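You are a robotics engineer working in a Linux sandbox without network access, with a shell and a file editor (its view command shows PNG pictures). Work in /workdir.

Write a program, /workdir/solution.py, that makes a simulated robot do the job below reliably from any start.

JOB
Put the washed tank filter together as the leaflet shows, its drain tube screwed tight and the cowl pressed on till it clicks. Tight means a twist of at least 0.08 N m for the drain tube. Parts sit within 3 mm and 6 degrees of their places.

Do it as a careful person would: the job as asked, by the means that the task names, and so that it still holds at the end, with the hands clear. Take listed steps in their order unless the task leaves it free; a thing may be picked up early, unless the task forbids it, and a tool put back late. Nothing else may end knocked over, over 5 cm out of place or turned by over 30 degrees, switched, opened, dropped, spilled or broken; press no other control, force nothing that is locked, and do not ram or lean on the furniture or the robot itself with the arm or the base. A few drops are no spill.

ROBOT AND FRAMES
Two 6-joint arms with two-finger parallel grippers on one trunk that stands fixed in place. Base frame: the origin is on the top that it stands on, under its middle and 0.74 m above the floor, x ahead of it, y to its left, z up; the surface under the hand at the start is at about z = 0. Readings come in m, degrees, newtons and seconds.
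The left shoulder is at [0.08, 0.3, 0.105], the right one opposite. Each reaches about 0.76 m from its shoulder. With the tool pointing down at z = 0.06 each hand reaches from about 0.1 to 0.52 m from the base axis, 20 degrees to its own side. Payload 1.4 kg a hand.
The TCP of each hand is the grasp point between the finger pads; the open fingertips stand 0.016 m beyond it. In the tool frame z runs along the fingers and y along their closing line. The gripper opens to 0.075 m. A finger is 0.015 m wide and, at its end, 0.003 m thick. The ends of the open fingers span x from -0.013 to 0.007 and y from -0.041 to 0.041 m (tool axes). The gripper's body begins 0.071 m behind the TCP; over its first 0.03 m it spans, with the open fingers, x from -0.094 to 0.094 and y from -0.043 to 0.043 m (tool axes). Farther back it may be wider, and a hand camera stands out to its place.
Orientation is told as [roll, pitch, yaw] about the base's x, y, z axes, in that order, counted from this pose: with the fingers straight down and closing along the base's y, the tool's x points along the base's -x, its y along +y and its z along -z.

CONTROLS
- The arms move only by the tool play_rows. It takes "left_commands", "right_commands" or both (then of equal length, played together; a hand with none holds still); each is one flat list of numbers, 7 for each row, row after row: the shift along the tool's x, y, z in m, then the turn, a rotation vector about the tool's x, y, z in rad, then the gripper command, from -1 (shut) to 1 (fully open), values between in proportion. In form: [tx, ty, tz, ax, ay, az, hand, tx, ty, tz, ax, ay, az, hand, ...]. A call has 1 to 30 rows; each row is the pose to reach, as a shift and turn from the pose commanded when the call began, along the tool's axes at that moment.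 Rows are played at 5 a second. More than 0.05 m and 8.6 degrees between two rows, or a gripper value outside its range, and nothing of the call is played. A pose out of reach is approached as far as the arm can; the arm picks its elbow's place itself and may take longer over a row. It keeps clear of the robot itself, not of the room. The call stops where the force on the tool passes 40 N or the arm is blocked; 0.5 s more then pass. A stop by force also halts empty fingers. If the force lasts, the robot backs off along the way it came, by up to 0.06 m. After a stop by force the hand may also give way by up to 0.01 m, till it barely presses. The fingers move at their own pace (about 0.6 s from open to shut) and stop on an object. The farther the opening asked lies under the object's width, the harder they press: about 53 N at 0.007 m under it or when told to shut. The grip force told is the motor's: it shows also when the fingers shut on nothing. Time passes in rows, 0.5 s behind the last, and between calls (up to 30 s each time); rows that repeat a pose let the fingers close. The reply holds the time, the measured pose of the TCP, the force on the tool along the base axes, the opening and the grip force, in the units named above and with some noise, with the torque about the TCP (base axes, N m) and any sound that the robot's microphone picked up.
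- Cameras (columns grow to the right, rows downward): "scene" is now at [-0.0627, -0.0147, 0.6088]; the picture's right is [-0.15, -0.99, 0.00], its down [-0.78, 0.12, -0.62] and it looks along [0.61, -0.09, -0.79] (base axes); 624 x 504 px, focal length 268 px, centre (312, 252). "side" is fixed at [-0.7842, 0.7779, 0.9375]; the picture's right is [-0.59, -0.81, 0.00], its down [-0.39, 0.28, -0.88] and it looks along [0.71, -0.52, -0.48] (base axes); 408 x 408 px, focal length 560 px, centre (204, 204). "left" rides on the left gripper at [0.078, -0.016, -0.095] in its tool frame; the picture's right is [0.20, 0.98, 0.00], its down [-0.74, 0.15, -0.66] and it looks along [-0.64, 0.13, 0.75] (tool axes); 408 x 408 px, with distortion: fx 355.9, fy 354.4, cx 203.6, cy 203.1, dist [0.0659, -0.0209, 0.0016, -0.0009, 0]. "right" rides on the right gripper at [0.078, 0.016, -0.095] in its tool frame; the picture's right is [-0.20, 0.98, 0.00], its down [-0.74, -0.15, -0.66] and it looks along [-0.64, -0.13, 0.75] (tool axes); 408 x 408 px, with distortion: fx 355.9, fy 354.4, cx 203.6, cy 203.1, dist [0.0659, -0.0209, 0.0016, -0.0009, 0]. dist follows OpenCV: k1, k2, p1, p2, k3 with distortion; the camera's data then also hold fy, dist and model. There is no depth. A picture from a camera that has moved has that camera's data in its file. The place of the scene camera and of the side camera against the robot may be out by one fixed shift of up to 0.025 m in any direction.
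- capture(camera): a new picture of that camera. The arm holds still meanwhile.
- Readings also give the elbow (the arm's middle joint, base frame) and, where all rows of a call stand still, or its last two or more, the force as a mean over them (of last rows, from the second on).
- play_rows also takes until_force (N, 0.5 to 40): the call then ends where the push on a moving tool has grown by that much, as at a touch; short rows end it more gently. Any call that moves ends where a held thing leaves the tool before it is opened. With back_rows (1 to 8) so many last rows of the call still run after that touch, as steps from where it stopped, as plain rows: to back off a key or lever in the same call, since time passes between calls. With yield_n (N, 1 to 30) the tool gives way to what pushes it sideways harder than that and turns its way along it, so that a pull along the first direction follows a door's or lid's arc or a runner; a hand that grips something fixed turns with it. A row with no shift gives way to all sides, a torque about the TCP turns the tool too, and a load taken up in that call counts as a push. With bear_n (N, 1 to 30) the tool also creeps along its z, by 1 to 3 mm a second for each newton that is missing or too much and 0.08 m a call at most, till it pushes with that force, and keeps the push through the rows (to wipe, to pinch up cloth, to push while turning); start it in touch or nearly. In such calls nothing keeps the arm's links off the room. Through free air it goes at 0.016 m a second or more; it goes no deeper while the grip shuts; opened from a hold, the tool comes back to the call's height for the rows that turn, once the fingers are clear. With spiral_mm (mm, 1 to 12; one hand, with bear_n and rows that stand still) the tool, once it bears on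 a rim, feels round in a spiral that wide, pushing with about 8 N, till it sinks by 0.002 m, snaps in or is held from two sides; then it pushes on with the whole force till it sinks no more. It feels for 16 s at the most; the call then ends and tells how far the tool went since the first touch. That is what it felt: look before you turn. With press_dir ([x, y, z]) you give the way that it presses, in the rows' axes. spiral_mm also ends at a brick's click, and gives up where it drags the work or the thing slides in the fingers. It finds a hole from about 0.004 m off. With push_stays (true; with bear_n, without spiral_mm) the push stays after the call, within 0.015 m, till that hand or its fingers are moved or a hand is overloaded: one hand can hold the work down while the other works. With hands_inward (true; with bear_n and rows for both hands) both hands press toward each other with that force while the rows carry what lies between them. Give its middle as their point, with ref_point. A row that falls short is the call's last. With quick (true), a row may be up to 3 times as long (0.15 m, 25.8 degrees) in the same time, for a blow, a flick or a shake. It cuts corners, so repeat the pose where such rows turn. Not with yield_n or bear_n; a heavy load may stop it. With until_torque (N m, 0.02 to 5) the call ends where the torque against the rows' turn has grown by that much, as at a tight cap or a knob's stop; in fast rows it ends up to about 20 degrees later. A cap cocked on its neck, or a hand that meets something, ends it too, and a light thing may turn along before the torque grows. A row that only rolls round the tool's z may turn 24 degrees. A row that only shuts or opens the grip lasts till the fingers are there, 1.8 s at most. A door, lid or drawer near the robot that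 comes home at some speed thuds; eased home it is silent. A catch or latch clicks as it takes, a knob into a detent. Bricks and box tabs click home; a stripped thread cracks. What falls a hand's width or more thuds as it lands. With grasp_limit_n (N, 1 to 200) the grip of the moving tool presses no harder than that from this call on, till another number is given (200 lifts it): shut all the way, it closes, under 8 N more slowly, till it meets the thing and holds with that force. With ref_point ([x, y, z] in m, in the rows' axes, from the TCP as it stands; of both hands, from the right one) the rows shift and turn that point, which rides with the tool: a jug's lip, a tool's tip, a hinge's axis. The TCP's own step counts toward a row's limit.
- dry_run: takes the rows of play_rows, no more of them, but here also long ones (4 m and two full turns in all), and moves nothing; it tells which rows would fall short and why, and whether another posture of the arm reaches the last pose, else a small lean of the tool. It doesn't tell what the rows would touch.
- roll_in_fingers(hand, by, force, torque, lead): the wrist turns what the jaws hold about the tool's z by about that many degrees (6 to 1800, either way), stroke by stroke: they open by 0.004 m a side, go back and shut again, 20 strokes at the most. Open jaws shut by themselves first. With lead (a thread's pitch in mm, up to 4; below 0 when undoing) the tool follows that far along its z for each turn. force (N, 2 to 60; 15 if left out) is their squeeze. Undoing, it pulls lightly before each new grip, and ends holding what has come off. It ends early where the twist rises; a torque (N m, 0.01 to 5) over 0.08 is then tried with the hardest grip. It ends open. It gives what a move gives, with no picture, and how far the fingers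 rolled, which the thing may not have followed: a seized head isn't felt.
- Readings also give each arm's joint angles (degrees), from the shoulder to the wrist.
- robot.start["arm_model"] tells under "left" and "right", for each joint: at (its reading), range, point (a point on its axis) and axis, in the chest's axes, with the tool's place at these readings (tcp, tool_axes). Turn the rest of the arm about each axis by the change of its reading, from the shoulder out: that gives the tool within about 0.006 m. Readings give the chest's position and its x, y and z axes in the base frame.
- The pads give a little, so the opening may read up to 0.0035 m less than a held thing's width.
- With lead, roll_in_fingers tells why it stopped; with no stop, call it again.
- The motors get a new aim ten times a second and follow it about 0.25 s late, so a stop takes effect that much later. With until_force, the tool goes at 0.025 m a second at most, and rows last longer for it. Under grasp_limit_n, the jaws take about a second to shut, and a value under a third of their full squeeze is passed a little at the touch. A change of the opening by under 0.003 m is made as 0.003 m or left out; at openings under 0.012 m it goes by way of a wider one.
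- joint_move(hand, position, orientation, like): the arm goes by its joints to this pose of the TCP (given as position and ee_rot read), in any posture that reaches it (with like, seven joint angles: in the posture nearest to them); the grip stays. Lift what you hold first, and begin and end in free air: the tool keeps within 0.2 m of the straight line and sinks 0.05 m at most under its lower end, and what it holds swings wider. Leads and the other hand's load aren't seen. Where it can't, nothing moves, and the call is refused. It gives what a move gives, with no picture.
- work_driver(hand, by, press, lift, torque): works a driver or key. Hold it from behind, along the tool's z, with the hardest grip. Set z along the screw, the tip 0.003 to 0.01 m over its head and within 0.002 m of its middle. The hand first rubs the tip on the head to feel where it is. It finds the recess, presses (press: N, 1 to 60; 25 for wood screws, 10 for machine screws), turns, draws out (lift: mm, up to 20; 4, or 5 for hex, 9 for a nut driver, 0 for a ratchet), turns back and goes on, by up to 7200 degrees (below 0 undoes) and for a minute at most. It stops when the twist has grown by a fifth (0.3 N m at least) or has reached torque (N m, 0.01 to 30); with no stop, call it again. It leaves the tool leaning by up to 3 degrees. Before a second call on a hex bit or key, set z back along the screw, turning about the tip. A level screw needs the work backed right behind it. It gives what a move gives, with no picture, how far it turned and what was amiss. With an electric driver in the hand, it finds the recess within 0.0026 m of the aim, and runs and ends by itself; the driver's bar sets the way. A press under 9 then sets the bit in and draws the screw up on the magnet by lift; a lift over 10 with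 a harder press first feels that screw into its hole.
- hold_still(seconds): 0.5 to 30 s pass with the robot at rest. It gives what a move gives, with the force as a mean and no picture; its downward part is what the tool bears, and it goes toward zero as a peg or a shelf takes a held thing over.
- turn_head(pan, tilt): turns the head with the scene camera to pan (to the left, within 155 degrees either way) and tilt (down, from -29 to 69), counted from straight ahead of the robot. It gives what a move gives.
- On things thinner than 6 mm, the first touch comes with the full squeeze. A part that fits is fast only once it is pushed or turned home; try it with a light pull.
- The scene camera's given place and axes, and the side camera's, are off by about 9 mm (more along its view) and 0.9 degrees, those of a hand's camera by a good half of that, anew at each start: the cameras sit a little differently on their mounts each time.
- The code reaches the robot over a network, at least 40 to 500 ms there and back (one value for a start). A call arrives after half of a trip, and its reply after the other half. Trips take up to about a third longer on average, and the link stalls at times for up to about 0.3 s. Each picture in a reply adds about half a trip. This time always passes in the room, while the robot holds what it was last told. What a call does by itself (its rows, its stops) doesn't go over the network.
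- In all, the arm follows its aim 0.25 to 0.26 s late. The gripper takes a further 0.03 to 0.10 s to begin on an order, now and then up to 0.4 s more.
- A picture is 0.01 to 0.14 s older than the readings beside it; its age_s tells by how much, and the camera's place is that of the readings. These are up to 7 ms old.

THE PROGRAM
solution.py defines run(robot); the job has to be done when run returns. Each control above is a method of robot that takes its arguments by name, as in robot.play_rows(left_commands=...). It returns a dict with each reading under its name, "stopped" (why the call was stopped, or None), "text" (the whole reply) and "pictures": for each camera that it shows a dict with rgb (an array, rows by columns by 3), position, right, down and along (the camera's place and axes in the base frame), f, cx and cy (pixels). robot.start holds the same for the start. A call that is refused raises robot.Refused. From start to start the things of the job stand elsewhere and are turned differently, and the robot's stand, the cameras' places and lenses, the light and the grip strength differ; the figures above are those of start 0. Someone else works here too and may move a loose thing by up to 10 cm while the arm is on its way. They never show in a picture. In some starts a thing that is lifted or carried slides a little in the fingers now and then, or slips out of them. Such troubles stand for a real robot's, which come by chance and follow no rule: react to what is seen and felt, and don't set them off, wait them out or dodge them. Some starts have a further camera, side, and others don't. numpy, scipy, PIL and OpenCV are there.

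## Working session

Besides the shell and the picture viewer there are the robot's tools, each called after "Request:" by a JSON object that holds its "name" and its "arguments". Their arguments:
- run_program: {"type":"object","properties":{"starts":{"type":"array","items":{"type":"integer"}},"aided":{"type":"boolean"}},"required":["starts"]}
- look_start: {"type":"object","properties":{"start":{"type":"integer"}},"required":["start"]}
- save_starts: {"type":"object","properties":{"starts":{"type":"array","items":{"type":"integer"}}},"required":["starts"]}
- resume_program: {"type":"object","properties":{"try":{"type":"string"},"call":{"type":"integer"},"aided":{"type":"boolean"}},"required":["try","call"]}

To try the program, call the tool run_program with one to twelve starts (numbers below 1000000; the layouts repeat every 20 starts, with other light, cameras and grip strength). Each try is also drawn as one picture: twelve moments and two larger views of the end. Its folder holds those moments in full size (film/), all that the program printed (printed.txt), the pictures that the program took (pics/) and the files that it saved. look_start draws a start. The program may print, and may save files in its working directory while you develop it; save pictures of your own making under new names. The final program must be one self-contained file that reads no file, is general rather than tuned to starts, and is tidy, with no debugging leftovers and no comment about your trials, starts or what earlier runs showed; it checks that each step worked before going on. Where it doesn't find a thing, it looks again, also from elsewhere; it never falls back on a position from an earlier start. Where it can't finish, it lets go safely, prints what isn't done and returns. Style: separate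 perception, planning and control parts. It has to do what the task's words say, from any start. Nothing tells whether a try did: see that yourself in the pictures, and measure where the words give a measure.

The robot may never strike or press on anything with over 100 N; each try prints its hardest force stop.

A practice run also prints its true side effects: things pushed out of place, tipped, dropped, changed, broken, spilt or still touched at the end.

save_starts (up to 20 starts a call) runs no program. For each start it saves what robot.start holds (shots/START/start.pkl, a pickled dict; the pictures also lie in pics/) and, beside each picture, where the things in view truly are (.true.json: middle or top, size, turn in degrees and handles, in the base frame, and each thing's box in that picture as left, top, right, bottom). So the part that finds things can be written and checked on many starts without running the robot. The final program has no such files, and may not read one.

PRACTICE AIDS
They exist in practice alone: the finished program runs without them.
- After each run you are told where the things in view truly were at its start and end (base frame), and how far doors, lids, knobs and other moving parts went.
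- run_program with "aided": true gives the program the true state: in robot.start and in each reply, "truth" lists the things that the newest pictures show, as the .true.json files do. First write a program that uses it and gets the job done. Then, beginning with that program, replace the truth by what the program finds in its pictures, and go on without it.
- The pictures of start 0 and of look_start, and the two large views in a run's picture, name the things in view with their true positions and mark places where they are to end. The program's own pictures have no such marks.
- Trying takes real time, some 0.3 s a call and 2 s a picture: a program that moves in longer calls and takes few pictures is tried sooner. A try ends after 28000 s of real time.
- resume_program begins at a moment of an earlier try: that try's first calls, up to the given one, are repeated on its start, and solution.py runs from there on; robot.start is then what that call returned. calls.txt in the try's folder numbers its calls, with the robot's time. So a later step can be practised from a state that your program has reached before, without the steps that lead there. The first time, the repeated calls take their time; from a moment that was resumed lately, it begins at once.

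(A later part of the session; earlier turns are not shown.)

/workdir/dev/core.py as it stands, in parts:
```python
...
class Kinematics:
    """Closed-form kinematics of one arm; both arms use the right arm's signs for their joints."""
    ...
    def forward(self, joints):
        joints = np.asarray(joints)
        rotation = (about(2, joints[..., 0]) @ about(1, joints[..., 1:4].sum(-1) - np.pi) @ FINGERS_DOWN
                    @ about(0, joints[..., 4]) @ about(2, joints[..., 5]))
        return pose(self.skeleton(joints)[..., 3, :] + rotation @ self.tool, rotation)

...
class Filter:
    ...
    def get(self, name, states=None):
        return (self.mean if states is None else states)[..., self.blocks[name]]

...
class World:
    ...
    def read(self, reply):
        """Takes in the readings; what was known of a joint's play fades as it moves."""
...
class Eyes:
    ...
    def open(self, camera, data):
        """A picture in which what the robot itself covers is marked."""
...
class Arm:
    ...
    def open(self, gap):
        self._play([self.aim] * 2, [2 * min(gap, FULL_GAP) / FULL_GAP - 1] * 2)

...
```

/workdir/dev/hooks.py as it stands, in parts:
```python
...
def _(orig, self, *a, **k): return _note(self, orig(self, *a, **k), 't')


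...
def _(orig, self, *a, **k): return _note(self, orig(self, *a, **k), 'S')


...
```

```bash
cd /workdir && cat dev/hooks.py build.sh tools/vs.py tools/raw.py tools/ld.py; ls runs; cat runs/009_start5/printed.txt | cut -c1-220 | tail -120
```

```text
# ---------------- development hooks (not part of the final program) ----------------
import pickle, time, copy
np.set_printoptions(precision=2, suppress=True, linewidth=200)
DBG = dict(draw=[], quiet=False)


def _wrap(cls, name):
    def deco(f):
        orig = getattr(cls, name)
        setattr(cls, name, lambda self, *a, **k: f(orig, self, *a, **k))
    return deco


def thing_name(thing):
    return next((n for n, t in THINGS.items() if t is thing), 'fingers')


def _note(self, s, kind):
    if s is not None:
        o = self.in_view(self.outline(s.frame, self.others), s.frame)
        if len(o.points):
            px, nm = self.picture.draw(o, s.frame)
            DBG['draw'].append((thing_name(self.thing), kind, s, px, self.picture.agreement(px[None], nm[None])[0]))
    return s


@_wrap(Matcher, 'track')
def _(orig, self, *a, **k): return _note(self, orig(self, *a, **k), 't')


@_wrap(Matcher, 'search')
def _(orig, self, *a, **k): return _note(self, orig(self, *a, **k), 'S')


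@_wrap(Eyes, '_track')
def _(orig, self, picture, name, placed):
    n = len(DBG['draw']); DBG['last'] = None
    out = orig(self, picture, name, placed)
    new = DBG['draw'][n:]
    keep = [d for d in new if d[2] is DBG['last']]
    if keep and keep[0] is not new[0]: keep = [(keep[0][0] + '!(%.2f)' % new[0][2].quality,) + keep[0][1:]]
    DBG['draw'][n:] = keep
    return out


@_wrap(Eyes, '_accept')
def _(orig, self, f, s):
    DBG['last'] = s
    return orig(self, f, s)


def overlay(picture, k=1.5, crop=None):
    im = (np.clip(picture.rgb[:, :, ::-1] * 200, 0, 255) * (0.6 + 0.4 * picture.free[..., None])).astype(np.uint8)
    im = cv2.resize(im, None, fx=k, fy=k, interpolation=cv2.INTER_CUBIC)
    text = []
    for name, kind, s, px, ag in DBG['draw']:
        ok = s.quality > Eyes.GOOD and s.surprise < 60
        for (u, v), a in zip(px, ag):
            cv2.circle(im, (int(((u + .5) * k - .5) * 16), int(((v + .5) * k - .5) * 16)), 13, (0, 0, 255) if not ok else (0, 255, 0) if a > .4 else (255, 0, 255), -1, cv2.LINE_AA, 4)
        text.append('%s%s q%.2f n%d s%.0f' % (name, '*' if kind == 'S' else '', s.quality, s.count, s.surprise))
    if crop is not None: im = im[int(crop[1] * k):int(crop[3] * k), int(crop[0] * k):int(crop[2] * k)].copy()
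    for i, t in enumerate(text): cv2.putText(im, t, (4, im.shape[0] - 6 - 14 * i), 0, .45, (0, 255, 255), 1, cv2.LINE_AA)
    DBG['draw'] = []
    return im, ' | '.join(text)


def fmt(frame, ref=None):
    f = frame if ref is None else inverse(ref) @ frame
    return '%s axis %s' % (f[:3, 3] * 1e3, f[:2, 2] / DEG if f[2, 2] > .7 else f[:3, 2])


def freeze(w):
    d = copy.deepcopy(vars(w)); d['filter'] = vars(d['filter']); d['arms'] = {h: vars(a) for h, a in d['arms'].items()}
    return d


def thaw(d):
    def make(cls, v): o = cls.__new__(cls); o.__dict__.update(v); return o
    d = copy.deepcopy(d); d['filter'] = make(Filter, d['filter']); d['arms'] = {h: make(Kinematics, a) for h, a in d['arms'].items()}
    return make(World, d)


LOG = dict(calls=[], looks=0, n=0)


class Spy:
    def __init__(s, robot): s._r = robot; s.start = robot.start; s.Refused = robot.Refused
    def __getattr__(s, name):
        def call(**k):
            r = getattr(s._r, name)(**k); LOG['n'] += 1
            LOG['calls'].append((name, k, {a: b for a, b in r.items() if a != 'pictures'}))
            if name == 'capture': LOG['pic'] = r['pictures'][k['camera']]
            elif r.get('stopped') or name not in ('play_rows',) or 'bear_n' in k or re.search('sound|click|thud|crack', r['text'], re.I):
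                print('   #%d %s %s ->' % (LOG['n'], name, {a: b for a, b in k.items() if 'commands' not in a}), r.get('stopped'), '|', ' / '.join(l for l in r['text'].split('\n') if not re.match(r'(left|right)_|clock|chest|head', l))[:600])
            return r
        return call


@_wrap(Job, '__init__')
def _(orig, self, robot):
    LOG['job'] = self; orig(self, Spy(robot))


@_wrap(Job, 'look')
def _(orig, self, camera):
    w = self.world; a = w.tool(camera) if camera in HANDS else None; DBG['draw'] = []; before = freeze(w)
    out = orig(self, camera); LOG['looks'] += 1
    im, tx = overlay(self.picture, 1.5 if camera in HANDS else 1.2); cv2.imwrite('v%03d_%s.jpg' % (LOG['n'], camera), im, [1, 92])
    pickle.dump((before, camera, LOG['pic']), open('w%03d.pkl' % LOG['n'], 'wb'))
    print('  #%d look %s corr %s: %s' % (LOG['n'], camera, None if a is None else difference(w.tool(camera), a)[:3] * 1e3, tx))
    for n in PARTS:
        if n in w.holders and 'sump' in w.holders and (w.holders[n] or np.linalg.norm(w.frame(n)[:2, 3] - w.frame('sump')[:2, 3]) < .03) and (n in out or w.holders[n]):
            print('       %s on sump %s' % (n, fmt(w.frame(n), w.frame('sump'))), ('in hand ' + fmt(w.local(n))) if w.holders[n] else '')
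    return out


@_wrap(Arm, '_play')
def _(orig, self, aims, grips=None, **k):
    q0, a0 = self.world.joints[self.hand].copy(), self.aim.copy()
    out = orig(self, aims, grips, **k)
    LOG.setdefault('plays', []).append(dict(hand=self.hand, q0=q0, a0=a0, aims=np.array(aims), q1=self.world.joints[self.hand].copy(), ok=out, k=k, held=self.world.held(self.hand), n=LOG['n']))
    return out


def _trace(name):
    @_wrap(Arm, name)
    def _(orig, self, *a, **k):
        LOG['depth'] = LOG.get('depth', 0) + 1; n0 = LOG['n']
        try: out = orig(self, *a, **k)
        finally: LOG['depth'] -= 1
        if not LOG['depth']:
            r, h = self.reply, self.hand; g = a[0] if a and np.shape(a[0]) == (4, 4) else None
            print('  #%d %s %s(%d) -> %s' % (LOG['n'], h, name, LOG['n'] - n0, out), 'at', self.tool[:3, 3] * 1e3, '' if g is None else 'miss %s' % (difference(self.tool, g) * np.r_[[1e3] * 3, [1 / DEG] * 3]),
                  'F', r[h + '_ft_force'], 'gap %.1f' % (self.gap * 1e3), r[h + '_grip_force'])
        return out


for _n in ('travel', 'move', 'settle', 'open', 'shut'): _trace(_n)
_plan_grasp = plan_grasp


def plan_grasp(world, name, *a, **k):
    t = time.time(); g = _plan_grasp(world, name, *a, **k); T = world.frame(name) @ g.tool
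    print('GRASP', name, g.hand, 'tilt %.0f' % (np.arccos(-g.tool[2, 2]) / DEG), 'h %.0f' % (apply(g.tool, [0, 0, FINGERTIP])[2] * 1e3), 'q', world.arms[g.hand].solve(T)[0] / DEG, '%.1fs' % (time.time() - t))
    return g


_run = run


def run(robot):
    try: _run(robot)
    finally:
        pickle.dump({k: v for k, v in LOG.items() if k in ('calls', 'plays')}, open('log.pkl', 'wb'))
#!/bin/bash
# ./build.sh            -> final solution.py ; ./build.sh dev [extra.py] -> with dev hooks
cd /workdir
cat src/[0-9]_*.py > dev/core.py
if [ "$1" = dev ]; then cat dev/core.py dev/hooks.py $2 > solution.py; elif [ "$1" = final ]; then cp dev/core.py solution.py; fi
import cv2,numpy as np,sys,glob
# vs.py rundir from to cols width
run=glob.glob(f'/workdir/runs/{sys.argv[1]}*')[0]; a,b=int(sys.argv[2]),int(sys.argv[3]); cols=int(sys.argv[4]) if len(sys.argv)>4 else 5; W=int(sys.argv[5]) if len(sys.argv)>5 else 380
ims=[]
for f in sorted(glob.glob(run+'/v*.jpg')):
    n=int(f.split('/')[-1][1:4])
    if a<=n<=b:
        im=cv2.resize(cv2.imread(f),(W,W),interpolation=cv2.INTER_AREA); cv2.putText(im,f.split('/')[-1][1:-4],(4,16),0,.55,(0,0,255),2); ims.append(im)
while len(ims)%cols: ims.append(ims[0]*0)
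cv2.imwrite('/tmp/s.png',np.vstack([np.hstack(ims[i:i+cols]) for i in range(0,len(ims),cols)])); print(len(ims))
import cv2,numpy as np,sys,glob,pickle
# raw.py run x0,y0,x1,y1 scale cols n1 n2 ...
run=glob.glob(f'/workdir/runs/{sys.argv[1]}*')[0]; x0,y0,x1,y1=map(int,sys.argv[2].split(',')); k=float(sys.argv[3]); cols=int(sys.argv[4]); ims=[]
for n in sys.argv[5:]:
    im=pickle.load(open(f'{run}/w{int(n):03d}.pkl','rb'))[2]['rgb'][y0:y1,x0:x1,::-1]
    im=cv2.resize((255*(im/255.)**.7).astype(np.uint8),(int((x1-x0)*k),int((y1-y0)*k)),interpolation=cv2.INTER_CUBIC); cv2.putText(im,n,(4,18),0,.6,(0,0,255),2); ims.append(im)
while len(ims)%cols: ims.append(ims[0]*0)
cv2.imwrite('/tmp/s.png',np.vstack([np.hstack(ims[i:i+cols]) for i in range(0,len(ims),cols)]))
import os
exec(compile(open('/workdir/dev/core.py').read()+open('/workdir/dev/hooks.py').read(),'/tmp/all.py','exec'))
open('/tmp/all.py','w').write(open('/workdir/dev/core.py').read()+open('/workdir/dev/hooks.py').read())
def sheet(ims,cols,path='/tmp/s.png'):
    h=max(i.shape[0] for i in ims); w=max(i.shape[1] for i in ims)
    ims=[np.pad(i,((0,h-i.shape[0]),(0,w-i.shape[1]),(0,0))) for i in ims]
    while len(ims)%cols: ims.append(np.zeros_like(ims[0]))
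    cv2.imwrite(path,np.vstack([np.hstack(ims[i:i+cols]) for i in range(0,len(ims),cols)]))
001_start0
003_start0
005_start5
006_start5
007_start5
008_start5
009_start5
  #1 left travel(1) -> True at [256.24 340.92 189.3 ] miss [ 0.62 -0.47 -0.7   0.01  0.41 -0.26] F [2.2, -0.5, 3.0] gap 74.9 0.0
  #2 right travel(1) -> True at [ 255.14 -340.72  190.1 ] miss [-0.49  1.06  0.1  -0.05  0.21  0.26] F [3.5, 2.1, 4.0] gap 74.9 0.1
GRASP seal left tilt 15 h 4 q [-60.18  20.65 101.74  42.63   0.97   3.7 ] 0.6s
  #3 left travel(1) -> True at [234.26 167.21 151.9 ] miss [ 0.24 -0.01  0.01 -0.53 -0.25  0.4 ] F [-0.9, 2.4, -1.8] gap 74.9 0.1
  #4 look left corr [-16.51   8.63   0.68]: sump q0.65 n377 s4 | seal q0.75 n52 s2 | board q0.87 n47 s1 | tube q0.85 n25 s1
  #5 left travel(1) -> True at [247.92  -6.47 137.03] miss [-0.96  1.78 -0.25  0.5   0.29 -0.1 ] F [-2.5, 4.9, -2.9] gap 74.9 0.1
  #6 look left corr [ 4.14 -1.33 -4.3 ]: basket q0.84 n147 s3 | seal q0.71 n129 s1 | board q0.84 n140 s2 | mesh q0.65 n146 s4 | cowl q0.73 n79 s0 | tube q0.71 n31 s0
  #7 left open(1) -> None at [251.97  -7.8  132.84]  F [-1.5, 2.0, -1.4] gap 74.9 0.1
  #8 left travel(1) -> True at [254.47 -18.47  84.26] miss [ 2.21 -1.96  3.31 -0.48 -0.58  0.48] F [-1.3, 2.6, 1.2] gap 74.9 0.2
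  #9 look left corr [ 1.4   0.5  -0.17]: seal q0.63 n198 s2 | basket q0.84 n113 s0 | board q0.84 n145 s1 | mesh q0.60 n158 s1 | cowl q0.67 n91 s0 | tube q0.78 n31 s0
  #10 left move(1) -> True at [256.4  -25.54  41.05] miss [-1.46  0.81 -0.38  0.16  0.03 -0.4 ] F [0.2, -0.5, 1.0] gap 74.9 0.1
  #11 look left corr [ 0.42  0.8  -0.17]: seal q0.60 n241 s4 | basket q0.81 n127 s3 | board q0.93 n104 s1 | cowl q0.75 n99 s0 | mesh q0.45 n44 s0
  #12 left move(1) -> True at [259.95 -29.93  27.97] miss [ 0.82 -0.43  0.09  0.19 -0.03 -0.24] F [-0.3, 0.1, 1.0] gap 74.9 0.0
  #13 left settle(1) -> True at [259.39 -30.07  27.62] miss [ 0.27 -0.57 -0.25 -0.12 -0.09 -0.14] F [6.0, -7.0, 2.1] gap 74.9 0.0
  #14 look left corr [-0.25 -0.13 -0.55]: seal q0.58 n263 s0 | basket q0.77 n117 s2 | board q0.96 n90 s1 | cowl q0.67 n103 s0 | mesh q0.55 n31 s0
  #15 left shut(1) -> None at [257.57 -30.92  26.75]  F [-0.2, 1.6, 0.9] gap 55.4 4.6
  #16 look left corr [ 0.29 -0.21 -0.01]: seal!(0.48) q0.63 n215 s1 | board q0.92 n125 s1 | basket q0.76 n92 s0 | cowl q0.70 n70 s0 | mesh q0.48 n22 s0
       seal on sump [ -51.86 -164.91    4.72] axis [-0.7   1.84] in hand [-1.48  0.7  23.32] axis [-0.24  0.   -0.97]
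  #17 left move(1) -> True at [256.77 -29.42  55.25] miss [-1.1   1.71 -6.49  0.85  0.53 -0.  ] F [-0.5, 1.3, -2.6] gap 55.4 3.9
  #18 look left corr [-0.19 -0.12 -0.42]: seal q0.60 n214 s0 | board q0.91 n130 s1 | basket q0.84 n94 s0 | mesh q0.56 n71 s0 | cowl q0.69 n56 s0 | tube q0.75 n17 s0
       seal on sump [ -53.37 -162.84   32.72] axis [0.01 0.99] in hand [-1.39  0.79 23.24] axis [-0.24  0.   -0.97]
  #20 left travel(2) -> True at [306.48 132.51  72.4 ] miss [-1.58  2.69  0.16  0.93  0.03 -0.66] F [1.7, -1.4, 0.4] gap 55.4 4.2
  #21 look left corr [ 0.73 -0.63  0.41]: seal q0.61 n215 s1 | sump q0.59 n377 s1 | board q0.77 n32 s1
       seal on sump [-0.28  2.35 50.4 ] axis [-0.1  -0.74] in hand [-1.42  0.75 23.36] axis [-0.24  0.   -0.97]
  #22 left move(1) -> True at [307.64 130.36  57.23] miss [ 0.16  0.61  2.84 -0.21 -0.24  0.13] F [0.0, 0.1, 0.6] gap 55.4 4.5
  #23 look left corr [-0.36  0.39 -0.74]: seal q0.61 n215 s0 | sump q0.55 n342 s2 | board q0.33 n15 s0
       seal on sump [ 0.03  0.79 34.1 ] axis [-0.21  0.11] in hand [-1.42  0.73 23.36] axis [-0.24  0.   -0.97]
  #26 left settle(3) -> True at [307.2  129.72  52.45] miss [-0.14 -0.22 -0.97  0.07 -0.08 -0.17] F [1.8, 0.3, -2.2] gap 55.4 4.4
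  #27 look left corr [-0.92 -0.25 -0.39]: seal q0.60 n215 s0 | sump q0.45 n355 s3
       seal on sump [-0.6  -0.93 29.62] axis [-0.02 -0.04] in hand [-1.43  0.71 23.37] axis [-0.24  0.   -0.97]
  #28 left settle(1) -> True at [306.64 130.26  52.17] miss [-0.23 -0.11 -0.27 -0.06  0.04 -0.29] F [0.2, -1.9, 0.4] gap 55.4 4.4
  #29 left move(1) -> True at [308.16 131.13  47.51] miss [ 1.28  0.76  3.07 -0.38 -0.33  0.19] F [-0.2, -0.4, 1.3] gap 55.4 4.5
  #30 look left corr [-0. -0.  0.]: seal q0.69 n194 s0 | sump q0.22 n358 s3
       seal on sump [ 1.46  0.58 25.03] axis [-0.28  0.4 ] in hand [-1.47  0.68 23.48] axis [-0.24  0.01 -0.97]
  #31 left open(1) -> None at [308.34 131.42  46.47]  F [-1.2, 1.4, 0.4] gap 74.9 0.0
  #32 left move(1) -> True at [297.26 138.67  96.1 ] miss [ 0.55  0.19 -3.66  0.25  0.38  0.15] F [-0.4, -0.7, -1.4] gap 74.9 0.1
  #33 look left corr [ 0.09 -0.45  0.5 ]: seal q0.72 n163 s3 | sump q0.59 n401 s2 | board q0.97 n23 s0
       seal on sump [-0.2   0.77 25.16] axis [1.44 1.56] 
GRASP mesh left tilt 22 h 32 q [-55.17  50.78  47.8   59.77   0.51   0.69] 0.7s
  #34 left open(1) -> None at [297.34 138.16  96.89]  F [0.6, 0.3, -1.5] gap 74.9 0.1
  #36 left travel(2) -> True at [ 344.03 -115.18  106.96] miss [-3.   -1.55  0.67 -0.35  0.36 -0.31] F [-8.6, 10.8, -5.0] gap 74.9 0.1
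  #37 look left corr [0.35 0.42 2.  ]: mesh q0.63 n232 s1 | basket q0.90 n42 s3 | board q0.97 n44 s2
  #38 left move(1) -> True at [ 355.5  -125.91   70.58] miss [ 0.84 -0.11  2.32  0.09 -0.06 -0.06] F [-0.5, 0.6, 0.2] gap 74.9 0.1
  #39 look left corr [-0.4   0.27  0.75]: mesh q0.67 n280 s1 | board q0.96 n54 s1 | basket q0.94 n25 s2
  #40 left move(1) -> True at [ 357.98 -130.26   55.94] miss [ 0.42 -0.28  0.69 -0.18 -0.28  0.11] F [2.3, -4.5, 2.2] gap 74.9 0.2
  #40 left settle(0) -> True at [ 357.98 -130.26   55.94] miss [ 0.42 -0.28  0.69 -0.18 -0.28  0.11] F [2.3, -4.5, 2.2] gap 74.9 0.2
  #41 look left corr [ 0.18  0.53 -0.18]: mesh q0.61 n296 s1 | board q0.97 n56 s3
  #42 left shut(1) -> None at [ 357.81 -129.26   51.44]  F [1.2, -2.5, 2.3] gap 57.2 16.7
  #43 look left corr [ 0.2   0.17 -0.15]: board q0.99 n53 s1 | mesh q0.62 n199 s2 | cowl q0.84 n27 s5
       mesh on sump [  50.74 -262.56    7.21] axis [ 0.23 -0.25] in hand [ 9.14  0.19 43.68] axis [-0.37 -0.   -0.93]
  #44 left move(1) -> True at [ 359.37 -128.99   85.57] miss [ 1.36  0.1  -0.72  0.06 -0.18  0.06] F [-2.8, 2.4, -0.5] gap 57.2 15.7
  #45 look left corr [-0.7  -0.36 -0.77]: board q0.96 n49 s2 | mesh q0.68 n196 s3
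       mesh on sump [  50.88 -261.95   41.99] axis [-0.43  0.41] in hand [ 9.46  0.08 42.18] axis [-0.35 -0.   -0.94]
  #47 left travel(2) -> True at [307.5  129.5   94.13] miss [-0.29 -1.3   1.22 -0.3  -0.63  0.14] F [-4.6, 1.2, -3.3] gap 57.2 16.2
  #48 look left corr [-0.1  -0.05 -0.14]: seal q0.57 n109 s1 | sump q0.58 n223 s1 | mesh q0.66 n200 s1 | board q0.78 n68 s0 | tube q0.78 n22 s0
       seal on sump [-0.64  1.01 25.63] axis [1.64 1.54] 
       mesh on sump [ 0.15 -1.75 51.17] axis [-0.66  0.37] in hand [ 9.52  0.14 42.15] axis [-0.35 -0.   -0.94]
  #49 left move(1) -> True at [308.3  131.07  77.89] miss [ 0.55  0.13  2.98 -0.22 -0.38  0.17] F [-0.7, 0.1, 2.1] gap 57.2 16.0
  #50 look left corr [ 0.15 -0.16  0.21]: seal q0.51 n98 s0 | sump q0.54 n255 s1 | mesh q0.59 n169 s0 | board q0.77 n54 s1 | tube q0.67 n14 s0
       seal on sump [-0.76  1.04 25.76] axis [1.71 1.51] 
       mesh on sump [ 1.11 -0.09 35.24] axis [-0.44  0.29] in hand [ 9.55  0.16 42.14] axis [-0.35 -0.   -0.94]
  #60 left settle(10) -> False at [308.19 130.16  74.8 ] miss [ 0.51 -0.64  0.88 -0.09 -0.29 -0.08] F [-1.5, -0.4, -0.9] gap 57.2 16.3
  #61 look left corr [0.51 0.65 0.33]: seal q0.50 n100 s2 | sump q0.25 n263 s1 | mesh!(0.61) q0.72 n154 s0 | board q0.52 n48 s3
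       seal on sump [-0.8   1.03 25.85] axis [1.72 1.51] 
       mesh on sump [ 1.71  0.17 31.2 ] axis [ 0.35 -0.4 ] in hand [ 9.65  0.45 43.23] axis [-0.37 -0.   -0.93]
  #67 left settle(6) -> True at [306.56 131.09  74.09] miss [-0.18  0.12  0.21  0.    0.01  0.11] F [1.3, -1.2, -0.1] gap 57.2 16.1
   #68 play_rows {'until_force': 6} -> stopped in row 4 (left hand): the force on the tool changed by as much as was asked; the commanded pose now lies on the row's line, as far along as the tool got | left joints allow 
  #68 left move(1) -> False at [306.95 130.8   70.44] miss [ 0.21 -0.18  8.56 -0.11 -0.15  0.01] F [-0.6, 0.5, -0.2] gap 57.2 16.6
  #69 look left corr [-0.1  -0.27 -0.36]: seal q0.53 n84 s0 | sump q0.54 n278 s1 | mesh q0.69 n167 s0 | board q0.79 n46 s0
       seal on sump [-0.77  1.   25.75] axis [1.7  1.55] 
       mesh on sump [ 0.17 -0.57 26.2 ] axis [-0.07  0.18] in hand [ 9.7   0.42 43.21] axis [-0.37 -0.   -0.93]
  #70 left open(1) -> None at [306.92 130.56  69.97]  F [-1.4, -0.1, -0.7] gap 74.9 0.0
  #71 left move(1) -> True at [290.11 141.55 117.75] miss [ 0.28 -0.1  -3.31 -0.08  0.04  0.06] F [-4.1, 2.9, -3.3] gap 74.9 0.0
  #72 look left corr [0.12 0.15 0.16]: seal q0.56 n71 s1 | mesh q0.72 n195 s3 | sump q0.37 n208 s6 | board!(0.64) q0.86 n53 s0
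       seal on sump [-0.75  0.97 25.72] axis [1.68 1.56] 
       mesh on sump [-0.2   0.39 25.68] axis [ 2.59 -0.44] 
GRASP basket left tilt 22 h 44 q [-65.34  35.02  72.19  50.73  -0.23  -1.35] 0.3s
  #73 left open(1) -> None at [290.09 141.69 118.43]  F [-0.3, -0.1, -2.2] gap 74.9 0.0
  #75 left travel(2) -> True at [ 249.76 -108.15  117.18] miss [ 1.69  3.26 -0.69  0.68 -0.26 -0.49] F [-2.6, 5.9, -2.2] gap 74.9 0.1
  #76 look left corr [-1.17 -0.06 -1.27]: basket q0.81 n267 s1 | board q0.95 n53 s15 | cowl q0.79 n99 s3
  #77 left move(1) -> True at [ 254.37 -128.13   84.17] miss [ 0.23 -2.54  4.27 -0.48 -0.27 -0.18] F [0.4, 0.6, 2.2] gap 74.9 0.0
  #78 look left corr [ 0.16 -0.01 -0.14]: basket q0.75 n318 s1 | board q0.96 n45 s3 | cowl q0.82 n68 s1
  #79 left move(1) -> True at [ 255.74 -130.9    66.18] miss [-0.58 -0.61 -0.76 -0.27  0.05  0.03] F [-3.0, 5.8, -0.4] gap 74.9 0.0
  #81 left settle(2) -> True at [ 256.19 -130.5    66.57] miss [-0.13 -0.21 -0.37  0.04  0.09  0.26] F [-2.4, 2.2, -0.9] gap 74.9 0.0
  #82 look left corr [ 0.03 -0.03 -0.25]: basket q0.72 n342 s0 | board q0.96 n46 s1 | cowl q0.80 n66 s0
  #83 left shut(1) -> None at [ 256.56 -129.69   66.28]  F [-3.8, 6.6, -0.3] gap 57.2 16.3
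  #84 look left corr [0.11 0.06 0.11]: basket q0.77 n299 s1 | board q0.98 n49 s2 | cowl q0.78 n69 s0
       basket on sump [ -50.57 -263.47    7.76] axis [-0.18  0.73] in hand [15.09  0.11 57.09] axis [-0.36 -0.   -0.93]
  #85 left move(1) -> True at [ 256.1  -129.07   99.4 ] miss [-0.57  0.56 -1.99  0.19  0.09  0.01] F [-4.4, 8.7, -4.5] gap 57.2 16.4
  #86 look left corr [0.54 0.26 0.27]: basket q0.76 n298 s0 | board q0.98 n48 s2 | cowl q0.83 n68 s0
       basket on sump [ -50.6  -262.44   40.94] axis [-0.21  0.46] in hand [15.08  0.18 57.17] axis [-0.36 -0.   -0.93]
  #88 left travel(2) -> True at [311.12 128.14 178.01] miss [-2.15 -0.98  1.17 -0.05  0.47 -0.67] F [3.3, -3.1, 2.8] gap 57.2 16.1
  #89 look left corr [-0.76 -1.06  0.93]: basket q0.73 n299 s0 | board q0.76 n74 s2 | mesh q0.70 n82 s1 | tube q0.84 n78 s2 | sump q0.47 n20 s1
       basket on sump [  0.19  -3.18 119.77] axis [ 3.12 -0.13] in hand [15.05  0.2  57.2 ] axis [-0.36 -0.   -0.93]
       mesh on sump [-0.99  0.27 26.08] axis [ 2.59 -0.54] 
  #90 left move(1) -> True at [311.6  129.65 159.03] miss [-0.35  0.31 -0.14 -0.09  0.47  0.22] F [1.8, -2.3, 1.8] gap 57.2 16.0
  #91 look left corr [ 0.34 -0.1   0.2 ]: basket q0.73 n299 s0 | board q0.83 n74 s1 | mesh q0.65 n110 s1 | tube q0.79 n62 s1 | sump q0.67 n30 s1
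       basket on sump [  1.9   -0.11 100.05] axis [ 3.04 -0.39] in hand [15.07  0.2  57.2 ] axis [-0.36 -0.   -0.93]
       mesh on sump [-1.27  0.19 26.25] axis [ 2.67 -0.51] 
  #93 left settle(2) -> True at [311.47 129.07 158.86] miss [-0.34 -0.05  0.52  0.07 -0.3   0.02] F [-4.8, 3.8, -5.2] gap 57.2 16.2
  #94 look left corr [ 0.2  -0.05  0.16]: basket q0.74 n299 s0 | board q0.80 n74 s0 | mesh q0.70 n109 s0 | tube q0.78 n62 s1 | sump q0.65 n29 s1
       basket on sump [ 2.27 -0.35 99.87] axis [ 2.37 -0.52] in hand [15.09  0.2  57.18] axis [-0.36 -0.   -0.93]
       mesh on sump [-1.4   0.14 26.37] axis [ 2.71 -0.48] 
  #96 left settle(2) -> True at [311.82 128.72 156.4 ] miss [ 0.07 -0.25 -1.04  0.06  0.25 -0.12] F [-5.9, 3.9, -5.0] gap 57.2 16.4
   #97 play_rows {'until_force': 6} -> stopped in row 3 (left hand): the force on the tool changed by as much as was asked; the commanded pose now lies on the row's line, as far along as the tool got | left joints allow 
  #97 left move(1) -> False at [312.07 129.2  153.33] miss [ 2.46 -0.19 40.83  0.08  0.47 -0.05] F [-5.2, 2.4, -4.8] gap 57.2 16.3
  #98 look left corr [ 0.04  0.01 -0.  ]: basket q0.74 n276 s1 | board q0.79 n74 s0 | mesh q0.64 n117 s0 | tube q0.82 n56 s0 | sump q0.67 n36 s1
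       basket on sump [ 1.28  0.3  94.41] axis [ 3.45 -0.69] in hand [15.63  0.14 56.72] axis [-0.37 -0.   -0.93]
       mesh on sump [-1.47  0.09 26.48] axis [ 2.71 -0.46] 
  #99 left open(1) -> None at [311.95 129.18 153.33]  F [-0.3, 0.2, -0.3] gap 74.9 0.1
  #100 left move(1) -> True at [298.31 138.66 203.57] miss [ 0.08 -0.81 -2.01  0.07 -0.05 -0.05] F [-1.2, 0.3, -3.3] gap 74.9 0.0
  #101 look left corr [-0.77  0.34  0.72]: basket!(0.25) q0.69 n196 s22 | board q0.76 n62 s11 | mesh q0.65 n48 s1 | tube q0.84 n52 s2 | sump q0.56 n19 s1
       basket on sump [-1.46  1.77 59.96] axis [ 5.87 -2.29] 
       mesh on sump [-1.43  0.06 26.45] axis [ 2.72 -0.45] 
  #102 left travel(1) -> True at [255.53 341.03 193.09] miss [-0.1  -0.36  3.09  0.1  -0.   -0.63] F [1.7, -1.4, 0.8] gap 74.9 0.0
```

View /workdir/start0/pics/000_scene.png

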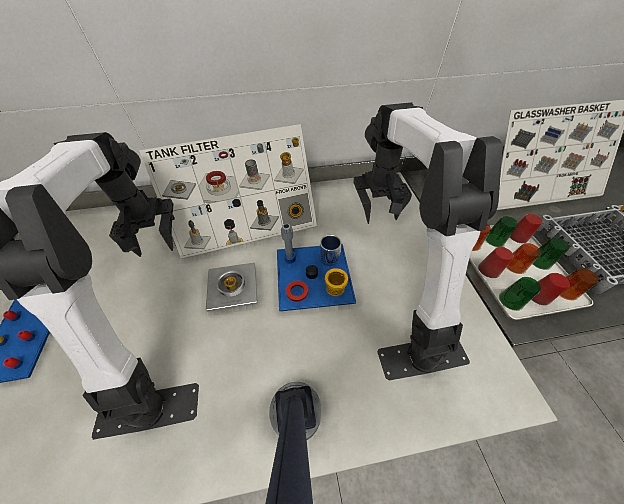

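```bash
cd /workdir && ls runs/00[135]*/ runs/00[135]*/pics | head -90; ls /tmp/*.png | head -40
```

```text
runs/001_start0/:
pics

runs/001_start0/pics:
000_left.json
000_left.png
000_right.json
000_right.png
000_scene.json
000_scene.png
000_side.json
000_side.png

runs/003_start0/:
calls.txt
film
film.png
pics
printed.txt
solution.py
truth0.json

runs/003_start0/pics:
000_left.json
000_left.png
000_right.json
000_right.png
000_scene.json
000_scene.png
000_side.json
000_side.png
002_scene.json
002_scene.png

runs/005_start5/:
calls.txt
film
film.png
log.pkl
pics
printed.txt
solution.py

runs/005_start5/pics:
000_left.json
000_left.png
000_right.json
000_right.png
000_scene.json
000_scene.png
000_side.json
000_side.png
002_scene.json
002_scene.png
005_right.json
005_right.png
007_right.json
007_right.png
010_right.json
010_right.png
012_right.json
012_right.png
014_right.json
014_right.png
016_right.json
016_right.png
019_right.json
019_right.png
021_right.json
021_right.png
023_right.json
023_right.png
024_scene.json
024_scene.png
026_right.json
026_right.png
028_right.json
028_right.png
031_right.json
031_right.png
033_right.json
033_right.png
035_right.json
035_right.png
040_left.json
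040_left.png
042_left.json
042_left.png
045_left.json
045_left.png
/tmp/a.png
/tmp/b.png
/tmp/c.png
/tmp/left.png
/tmp/m0.png
/tmp/m1.png
/tmp/m2.png
/tmp/m3.png
/tmp/right.png
/tmp/s.png
/tmp/s1.png
/tmp/s2.png
```

```bash
cd /workdir && cat tools/sheet.py; python3 - <<'E'
import cv2,glob,numpy as np
fs=sorted(glob.glob('runs/005_start5/pics/*_[lr]*.png'))
ims=[]
for f in fs:
    im=cv2.resize(cv2.imread(f),(260,260),interpolation=cv2.INTER_AREA); cv2.putText(im,f.split('/')[-1][:-4],(4,16),0,.5,(0,0,255),1); ims.append(im)
while len(ims)%6: ims.append(ims[0]*0)
cv2.imwrite('/tmp/s.png',np.vstack([np.hstack(ims[i:i+6]) for i in range(0,len(ims),6)]))
E
```

```text
import cv2,numpy as np,sys,glob,os
# usage: sheet.py rundir pattern cols scale [from to]
run,pat,cols,sc=sys.argv[1],sys.argv[2],int(sys.argv[3]),float(sys.argv[4])
fs=sorted(f for p in pat.split(',') for f in glob.glob(f'{run}/*{p}*.png')+glob.glob(f'{run}/pics/*{p}*.png')+glob.glob(f'{run}/*{p}*.jpg'))
if len(sys.argv)>5: fs=fs[int(sys.argv[5]):int(sys.argv[6])]
ims=[]
for f in fs:
    im=cv2.imread(f); w=int(408*sc); im=cv2.resize(im,(w,w),interpolation=cv2.INTER_CUBIC if sc>1 else cv2.INTER_AREA)
    cv2.putText(im,os.path.basename(f)[:-4],(5,18),0,0.55,(0,255,255),2); ims.append(im)
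while len(ims)%cols: ims.append(np.zeros_like(ims[0]))
cv2.imwrite('/tmp/s.png',np.vstack([np.hstack(ims[i:i+cols]) for i in range(0,len(ims),cols)]))
print(len(fs))
```

View /tmp/s.png

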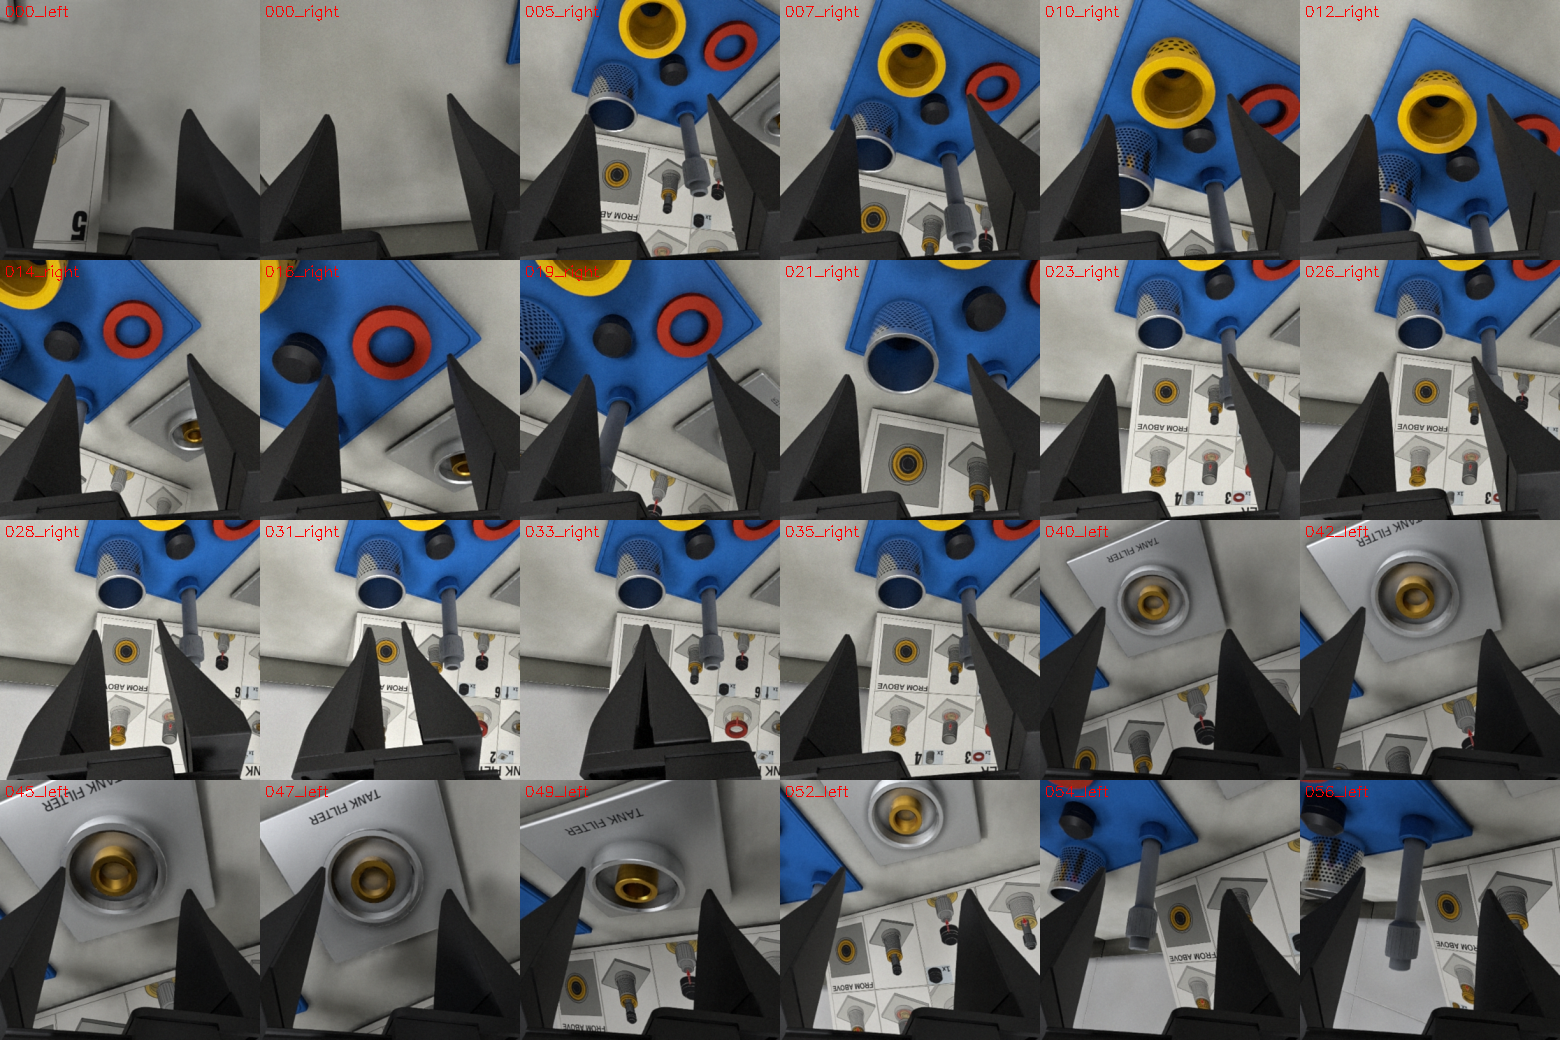

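```bash
cd /workdir && python3 - <<'E'
import cv2,glob,numpy as np
fs=['runs/005_start5/pics/%s.png'%n for n in ('021_right','023_right','035_right','049_left')]
ims=[]
for f in fs:
    im=cv2.imread(f)[::-1,::-1][0:240,60:360]
    im=cv2.resize(im,None,fx=2.6,fy=2.6,interpolation=cv2.INTER_CUBIC); ims.append(im)
cv2.imwrite('/tmp/s.png',np.vstack([np.hstack(ims[i:i+2]) for i in range(0,len(ims),2)]))
E
```

```text
(no output)
```

View /tmp/s.png

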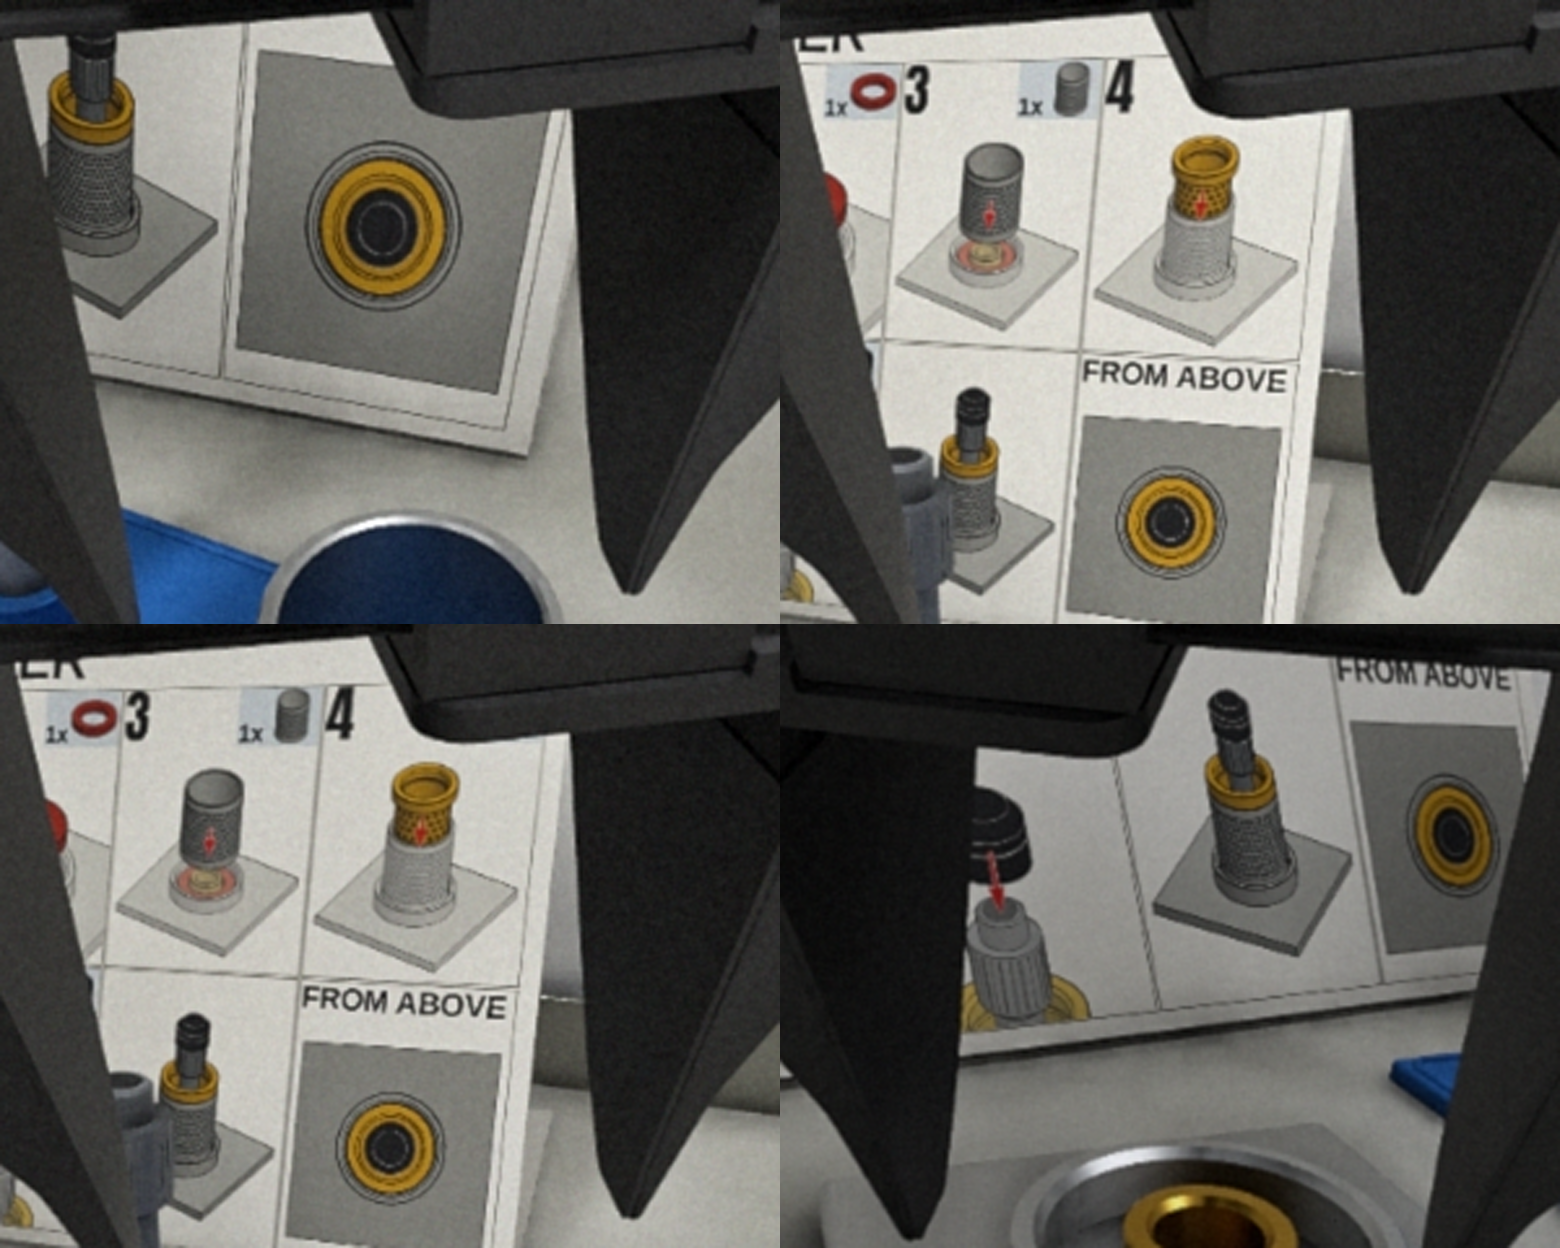

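```bash
cd /workdir && head -12 runs/009_start5/calls.txt | cut -c1-200; tail -3 runs/009_start5/calls.txt | cut -c1-200; python3 - <<'E'
import pickle,numpy as np
np.set_printoptions(precision=2,suppress=True,linewidth=200)
exec(open('tools/ld.py').read())
L=pickle.load(open('runs/009_start5/log.pkl','rb'))
st=pickle.load(open('shots/5/start.pkl','rb'))
K=Kinematics(st,'left')
for p in L['plays']:
    if 22<=p['n']<=32 or 47<=p['n']<=71 or 88<=p['n']<=100:
        r=L['calls'][p['n']-1][2]
        a=K.forward(p['aims'][-1]); q=K.forward(p['q1'])
        print(p['n'],len(p['aims']),'z %.1f'%(q[2,3]*1e3),'lag',(a[:3,3]-q[:3,3])*1e3,'F',r['left_ft_force'],r.get('left_mean force'), 'T',r['left_wrist_torque'])
print(L['calls'][67][2]['text'])
print(L['calls'][67][2].keys())
E
```

```text
1 7.2 s play_rows
2 9.6 s play_rows
3 12.4 s play_rows
4 12.5 s capture
5 15.5 s play_rows
6 15.6 s capture
7 17.0 s play_rows
8 18.3 s play_rows
9 18.4 s capture
10 20.7 s play_rows
11 20.8 s capture
12 22.6 s play_rows
100 123.7 s play_rows
101 123.8 s capture
102 126.9 s play_rows
22 4 z 60.4 lag [-0.12 -0.03 -2.64] F [0.0, 0.1, 0.6] None T [0.05, 0.0, 0.03]
24 1 z 56.1 lag [-0.1  -1.41 -1.44] F [-1.0, 1.3, 0.2] None T [0.04, 0.02, 0.01]
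25 1 z 55.9 lag [ 0.56 -0.61 -0.08] F [-3.1, 3.1, -0.9] None T [-0.03, 0.0, 0.03]
26 1 z 56.3 lag [1.45 0.74 0.88] F [1.8, 0.3, -2.2] None T [-0.01, 0.08, -0.05]
28 1 z 56.4 lag [1.7  0.88 1.16] F [0.2, -1.9, 0.4] None T [-0.02, 0.02, 0.07]
29 3 z 51.8 lag [ 0.42  0.03 -1.98] F [-0.2, -0.4, 1.3] None T [0.05, 0.02, -0.02]
31 2 z 50.7 lag [ 0.62  0.33 -0.88] F [-1.2, 1.4, 0.4] [-1.39, 1.24, -0.12] T [0.01, 0.01, 0.03]
32 7 z 99.7 lag [ 0.01 -0.12  3.19] F [-0.4, -0.7, -1.4] None T [-0.01, -0.05, -0.02]
47 9 z 99.2 lag [2.36 0.29 1.46] F [-4.6, 1.2, -3.3] None T [0.03, -0.1, 0.01]
49 4 z 83.0 lag [ 1.87  0.12 -1.66] F [-0.7, 0.1, 2.1] None T [0.07, -0.03, 0.04]
51 1 z 82.8 lag [ 0.91 -0.46 -5.78] F [-2.9, 1.7, 3.2] None T [0.0, -0.08, 0.02]
52 1 z 81.7 lag [-0.09  0.19 -8.79] F [-1.7, 2.5, 4.8] None T [-0.07, -0.06, 0.03]
53 1 z 81.6 lag [ -0.91   1.17 -11.67] F [-1.7, 1.1, 6.5] None T [0.01, 0.0, 0.04]
54 1 z 74.4 lag [-2.04  1.65 -7.34] F [-0.9, 0.4, 3.7] None T [0.03, 0.18, -0.02]
55 1 z 74.3 lag [-2.69  1.99 -2.91] F [-0.9, 0.2, 1.2] None T [0.07, -0.05, 0.05]
56 1 z 75.0 lag [-2.45  1.77  0.8 ] F [1.4, -0.4, -3.3] None T [-0.08, -0.09, -0.06]
57 1 z 76.3 lag [0.36 0.45 3.2 ] F [2.1, -0.1, -1.2] None T [-0.04, -0.1, 0.02]
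58 1 z 79.3 lag [ 1.95 -1.3   2.65] F [2.1, -1.9, -1.3] None T [0.06, 0.01, 0.03]
59 1 z 79.1 lag [ 2.74 -1.86  2.32] F [-1.4, 1.1, 1.6] None T [0.03, -0.01, -0.01]
60 1 z 79.7 lag [ 2.88 -0.27  1.37] F [-1.5, -0.4, -0.9] None T [0.01, -0.02, 0.04]
62 1 z 77.6 lag [1.46 0.1  2.33] F [-0.5, 2.1, -1.2] None T [-0.06, 0.03, 0.02]
63 1 z 78.8 lag [1.15 0.1  2.07] F [2.9, -2.5, 0.5] None T [0.03, 0.02, 0.01]
64 1 z 78.9 lag [ 0.66 -0.3   1.75] F [5.5, -4.0, 1.7] None T [0.08, 0.04, -0.01]
65 1 z 78.7 lag [ 1.27 -1.    1.64] F [2.4, -1.1, 0.4] None T [0.02, 0.08, -0.02]
66 1 z 78.9 lag [ 1.59 -0.12  1.33] F [-4.8, 1.6, -1.9] None T [-0.01, -0.05, 0.06]
67 1 z 78.8 lag [ 1.9  -0.05  1.12] F [1.3, -1.2, -0.1] None T [0.05, -0.02, 0.07]
68 5 z 75.2 lag [ 1.91  0.29 -7.5 ] F [-0.6, 0.5, -0.2] None T [-0.02, -0.02, 0.02]
70 2 z 75.1 lag [ 1.71 -0.26  1.23] F [-1.4, -0.1, -0.7] [-2.6, 1.56, -1.05] T [0.01, 0.01, 0.02]
71 7 z 122.7 lag [ 0.78 -0.54  4.53] F [-4.1, 2.9, -3.3] None T [-0.08, -0.1, 0.05]
88 5 z 182.8 lag [1.07 1.31 1.81] F [3.3, -3.1, 2.8] None T [-0.01, 0.08, -0.07]
90 4 z 163.0 lag [1.42 1.02 1.91] F [1.8, -2.3, 1.8] None T [-0.03, 0.05, -0.04]
92 1 z 161.9 lag [ 0.39 -1.24  2.19] F [1.7, -1.8, 0.1] None T [0.01, 0.01, -0.01]
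93 1 z 162.8 lag [ 0.75 -1.15  1.6 ] F [-4.8, 3.8, -5.2] None T [-0.04, -0.08, 0.07]
95 1 z 162.5 lag [0.77 0.22 0.27] F [1.7, -0.4, -0.8] None T [0.0, -0.03, -0.06]
96 1 z 160.1 lag [0.68 0.48 1.34] F [-5.9, 3.9, -5.0] None T [-0.07, -0.07, -0.05]
97 15 z 157.0 lag [ -2.53  -1.11 -39.43] F [-5.2, 2.4, -4.8] None T [0.0, -0.08, -0.01]
99 2 z 157.0 lag [1.09 0.88 1.34] F [-0.3, 0.2, -0.3] [-0.79, 0.47, -0.85] T [-0.01, -0.03, 0.01]
100 7 z 207.1 lag [0.69 1.84 3.17] F [-1.2, 0.3, -3.3] None T [-0.05, -0.03, -0.02]
clock: 85.4
left_position: [0.3202, 0.1234, 0.0752]
left_ee_rot: [-0.4, -25.3, -31.0]
left_ft_force: [-0.6, 0.5, -0.2]
left_wrist_torque: [-0.02, -0.02, 0.02]
left_finger_gap: 0.0572
left_grip_force: 16.6
left_joint angles: [34.3, -3.1, 0.0, 120.0, 37.8, 91.0, 3.0]
left_elbow: [0.0649, 0.297, 0.369]
right_position: [0.2544, -0.3419, 0.1897]
right_ee_rot: [-0.1, -24.9, -12.1]
right_ft_force: [-0.3, 0.4, -0.5]
right_wrist_torque: [-0.01, 0.03, -0.02]
right_finger_gap: 0.0749
right_grip_force: 0.0
right_joint angles: [-12.1, -26.9, 0.0, 110.8, 71.2, 90.1, 0.0]
right_elbow: [-0.037, -0.279, 0.3398]
left joints allow a turn about the tool's z of: [130.0, -120.0]
chest position: [-0.0, -0.0002, 0.1051]
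chest axes: [[1.0, 0.0, 0.0], [0.0, 1.0, 0.0], [0.0, 0.0, 1.0]]
head pan, tilt: [14.1, 46.9]
stopped in row 4 (left hand): the force on the tool changed by as much as was asked; the commanded pose now lies on the row's line, as far along as the tool got
dict_keys(['stopped', 'text', 'clock', 'left_position', 'left_ee_rot', 'left_ft_force', 'left_wrist_torque', 'left_finger_gap', 'left_grip_force', 'left_joint angles', 'left_elbow', 'right_position', 'right_ee_rot', 'right_ft_force', 'right_wrist_torque', 'right_finger_gap', 'right_grip_force', 'right_joint angles', 'right_elbow', "left joints allow a turn about the tool's z of", 'chest position', 'chest axes', 'head pan, tilt', 'stopped in row 4 (left hand)'])
```

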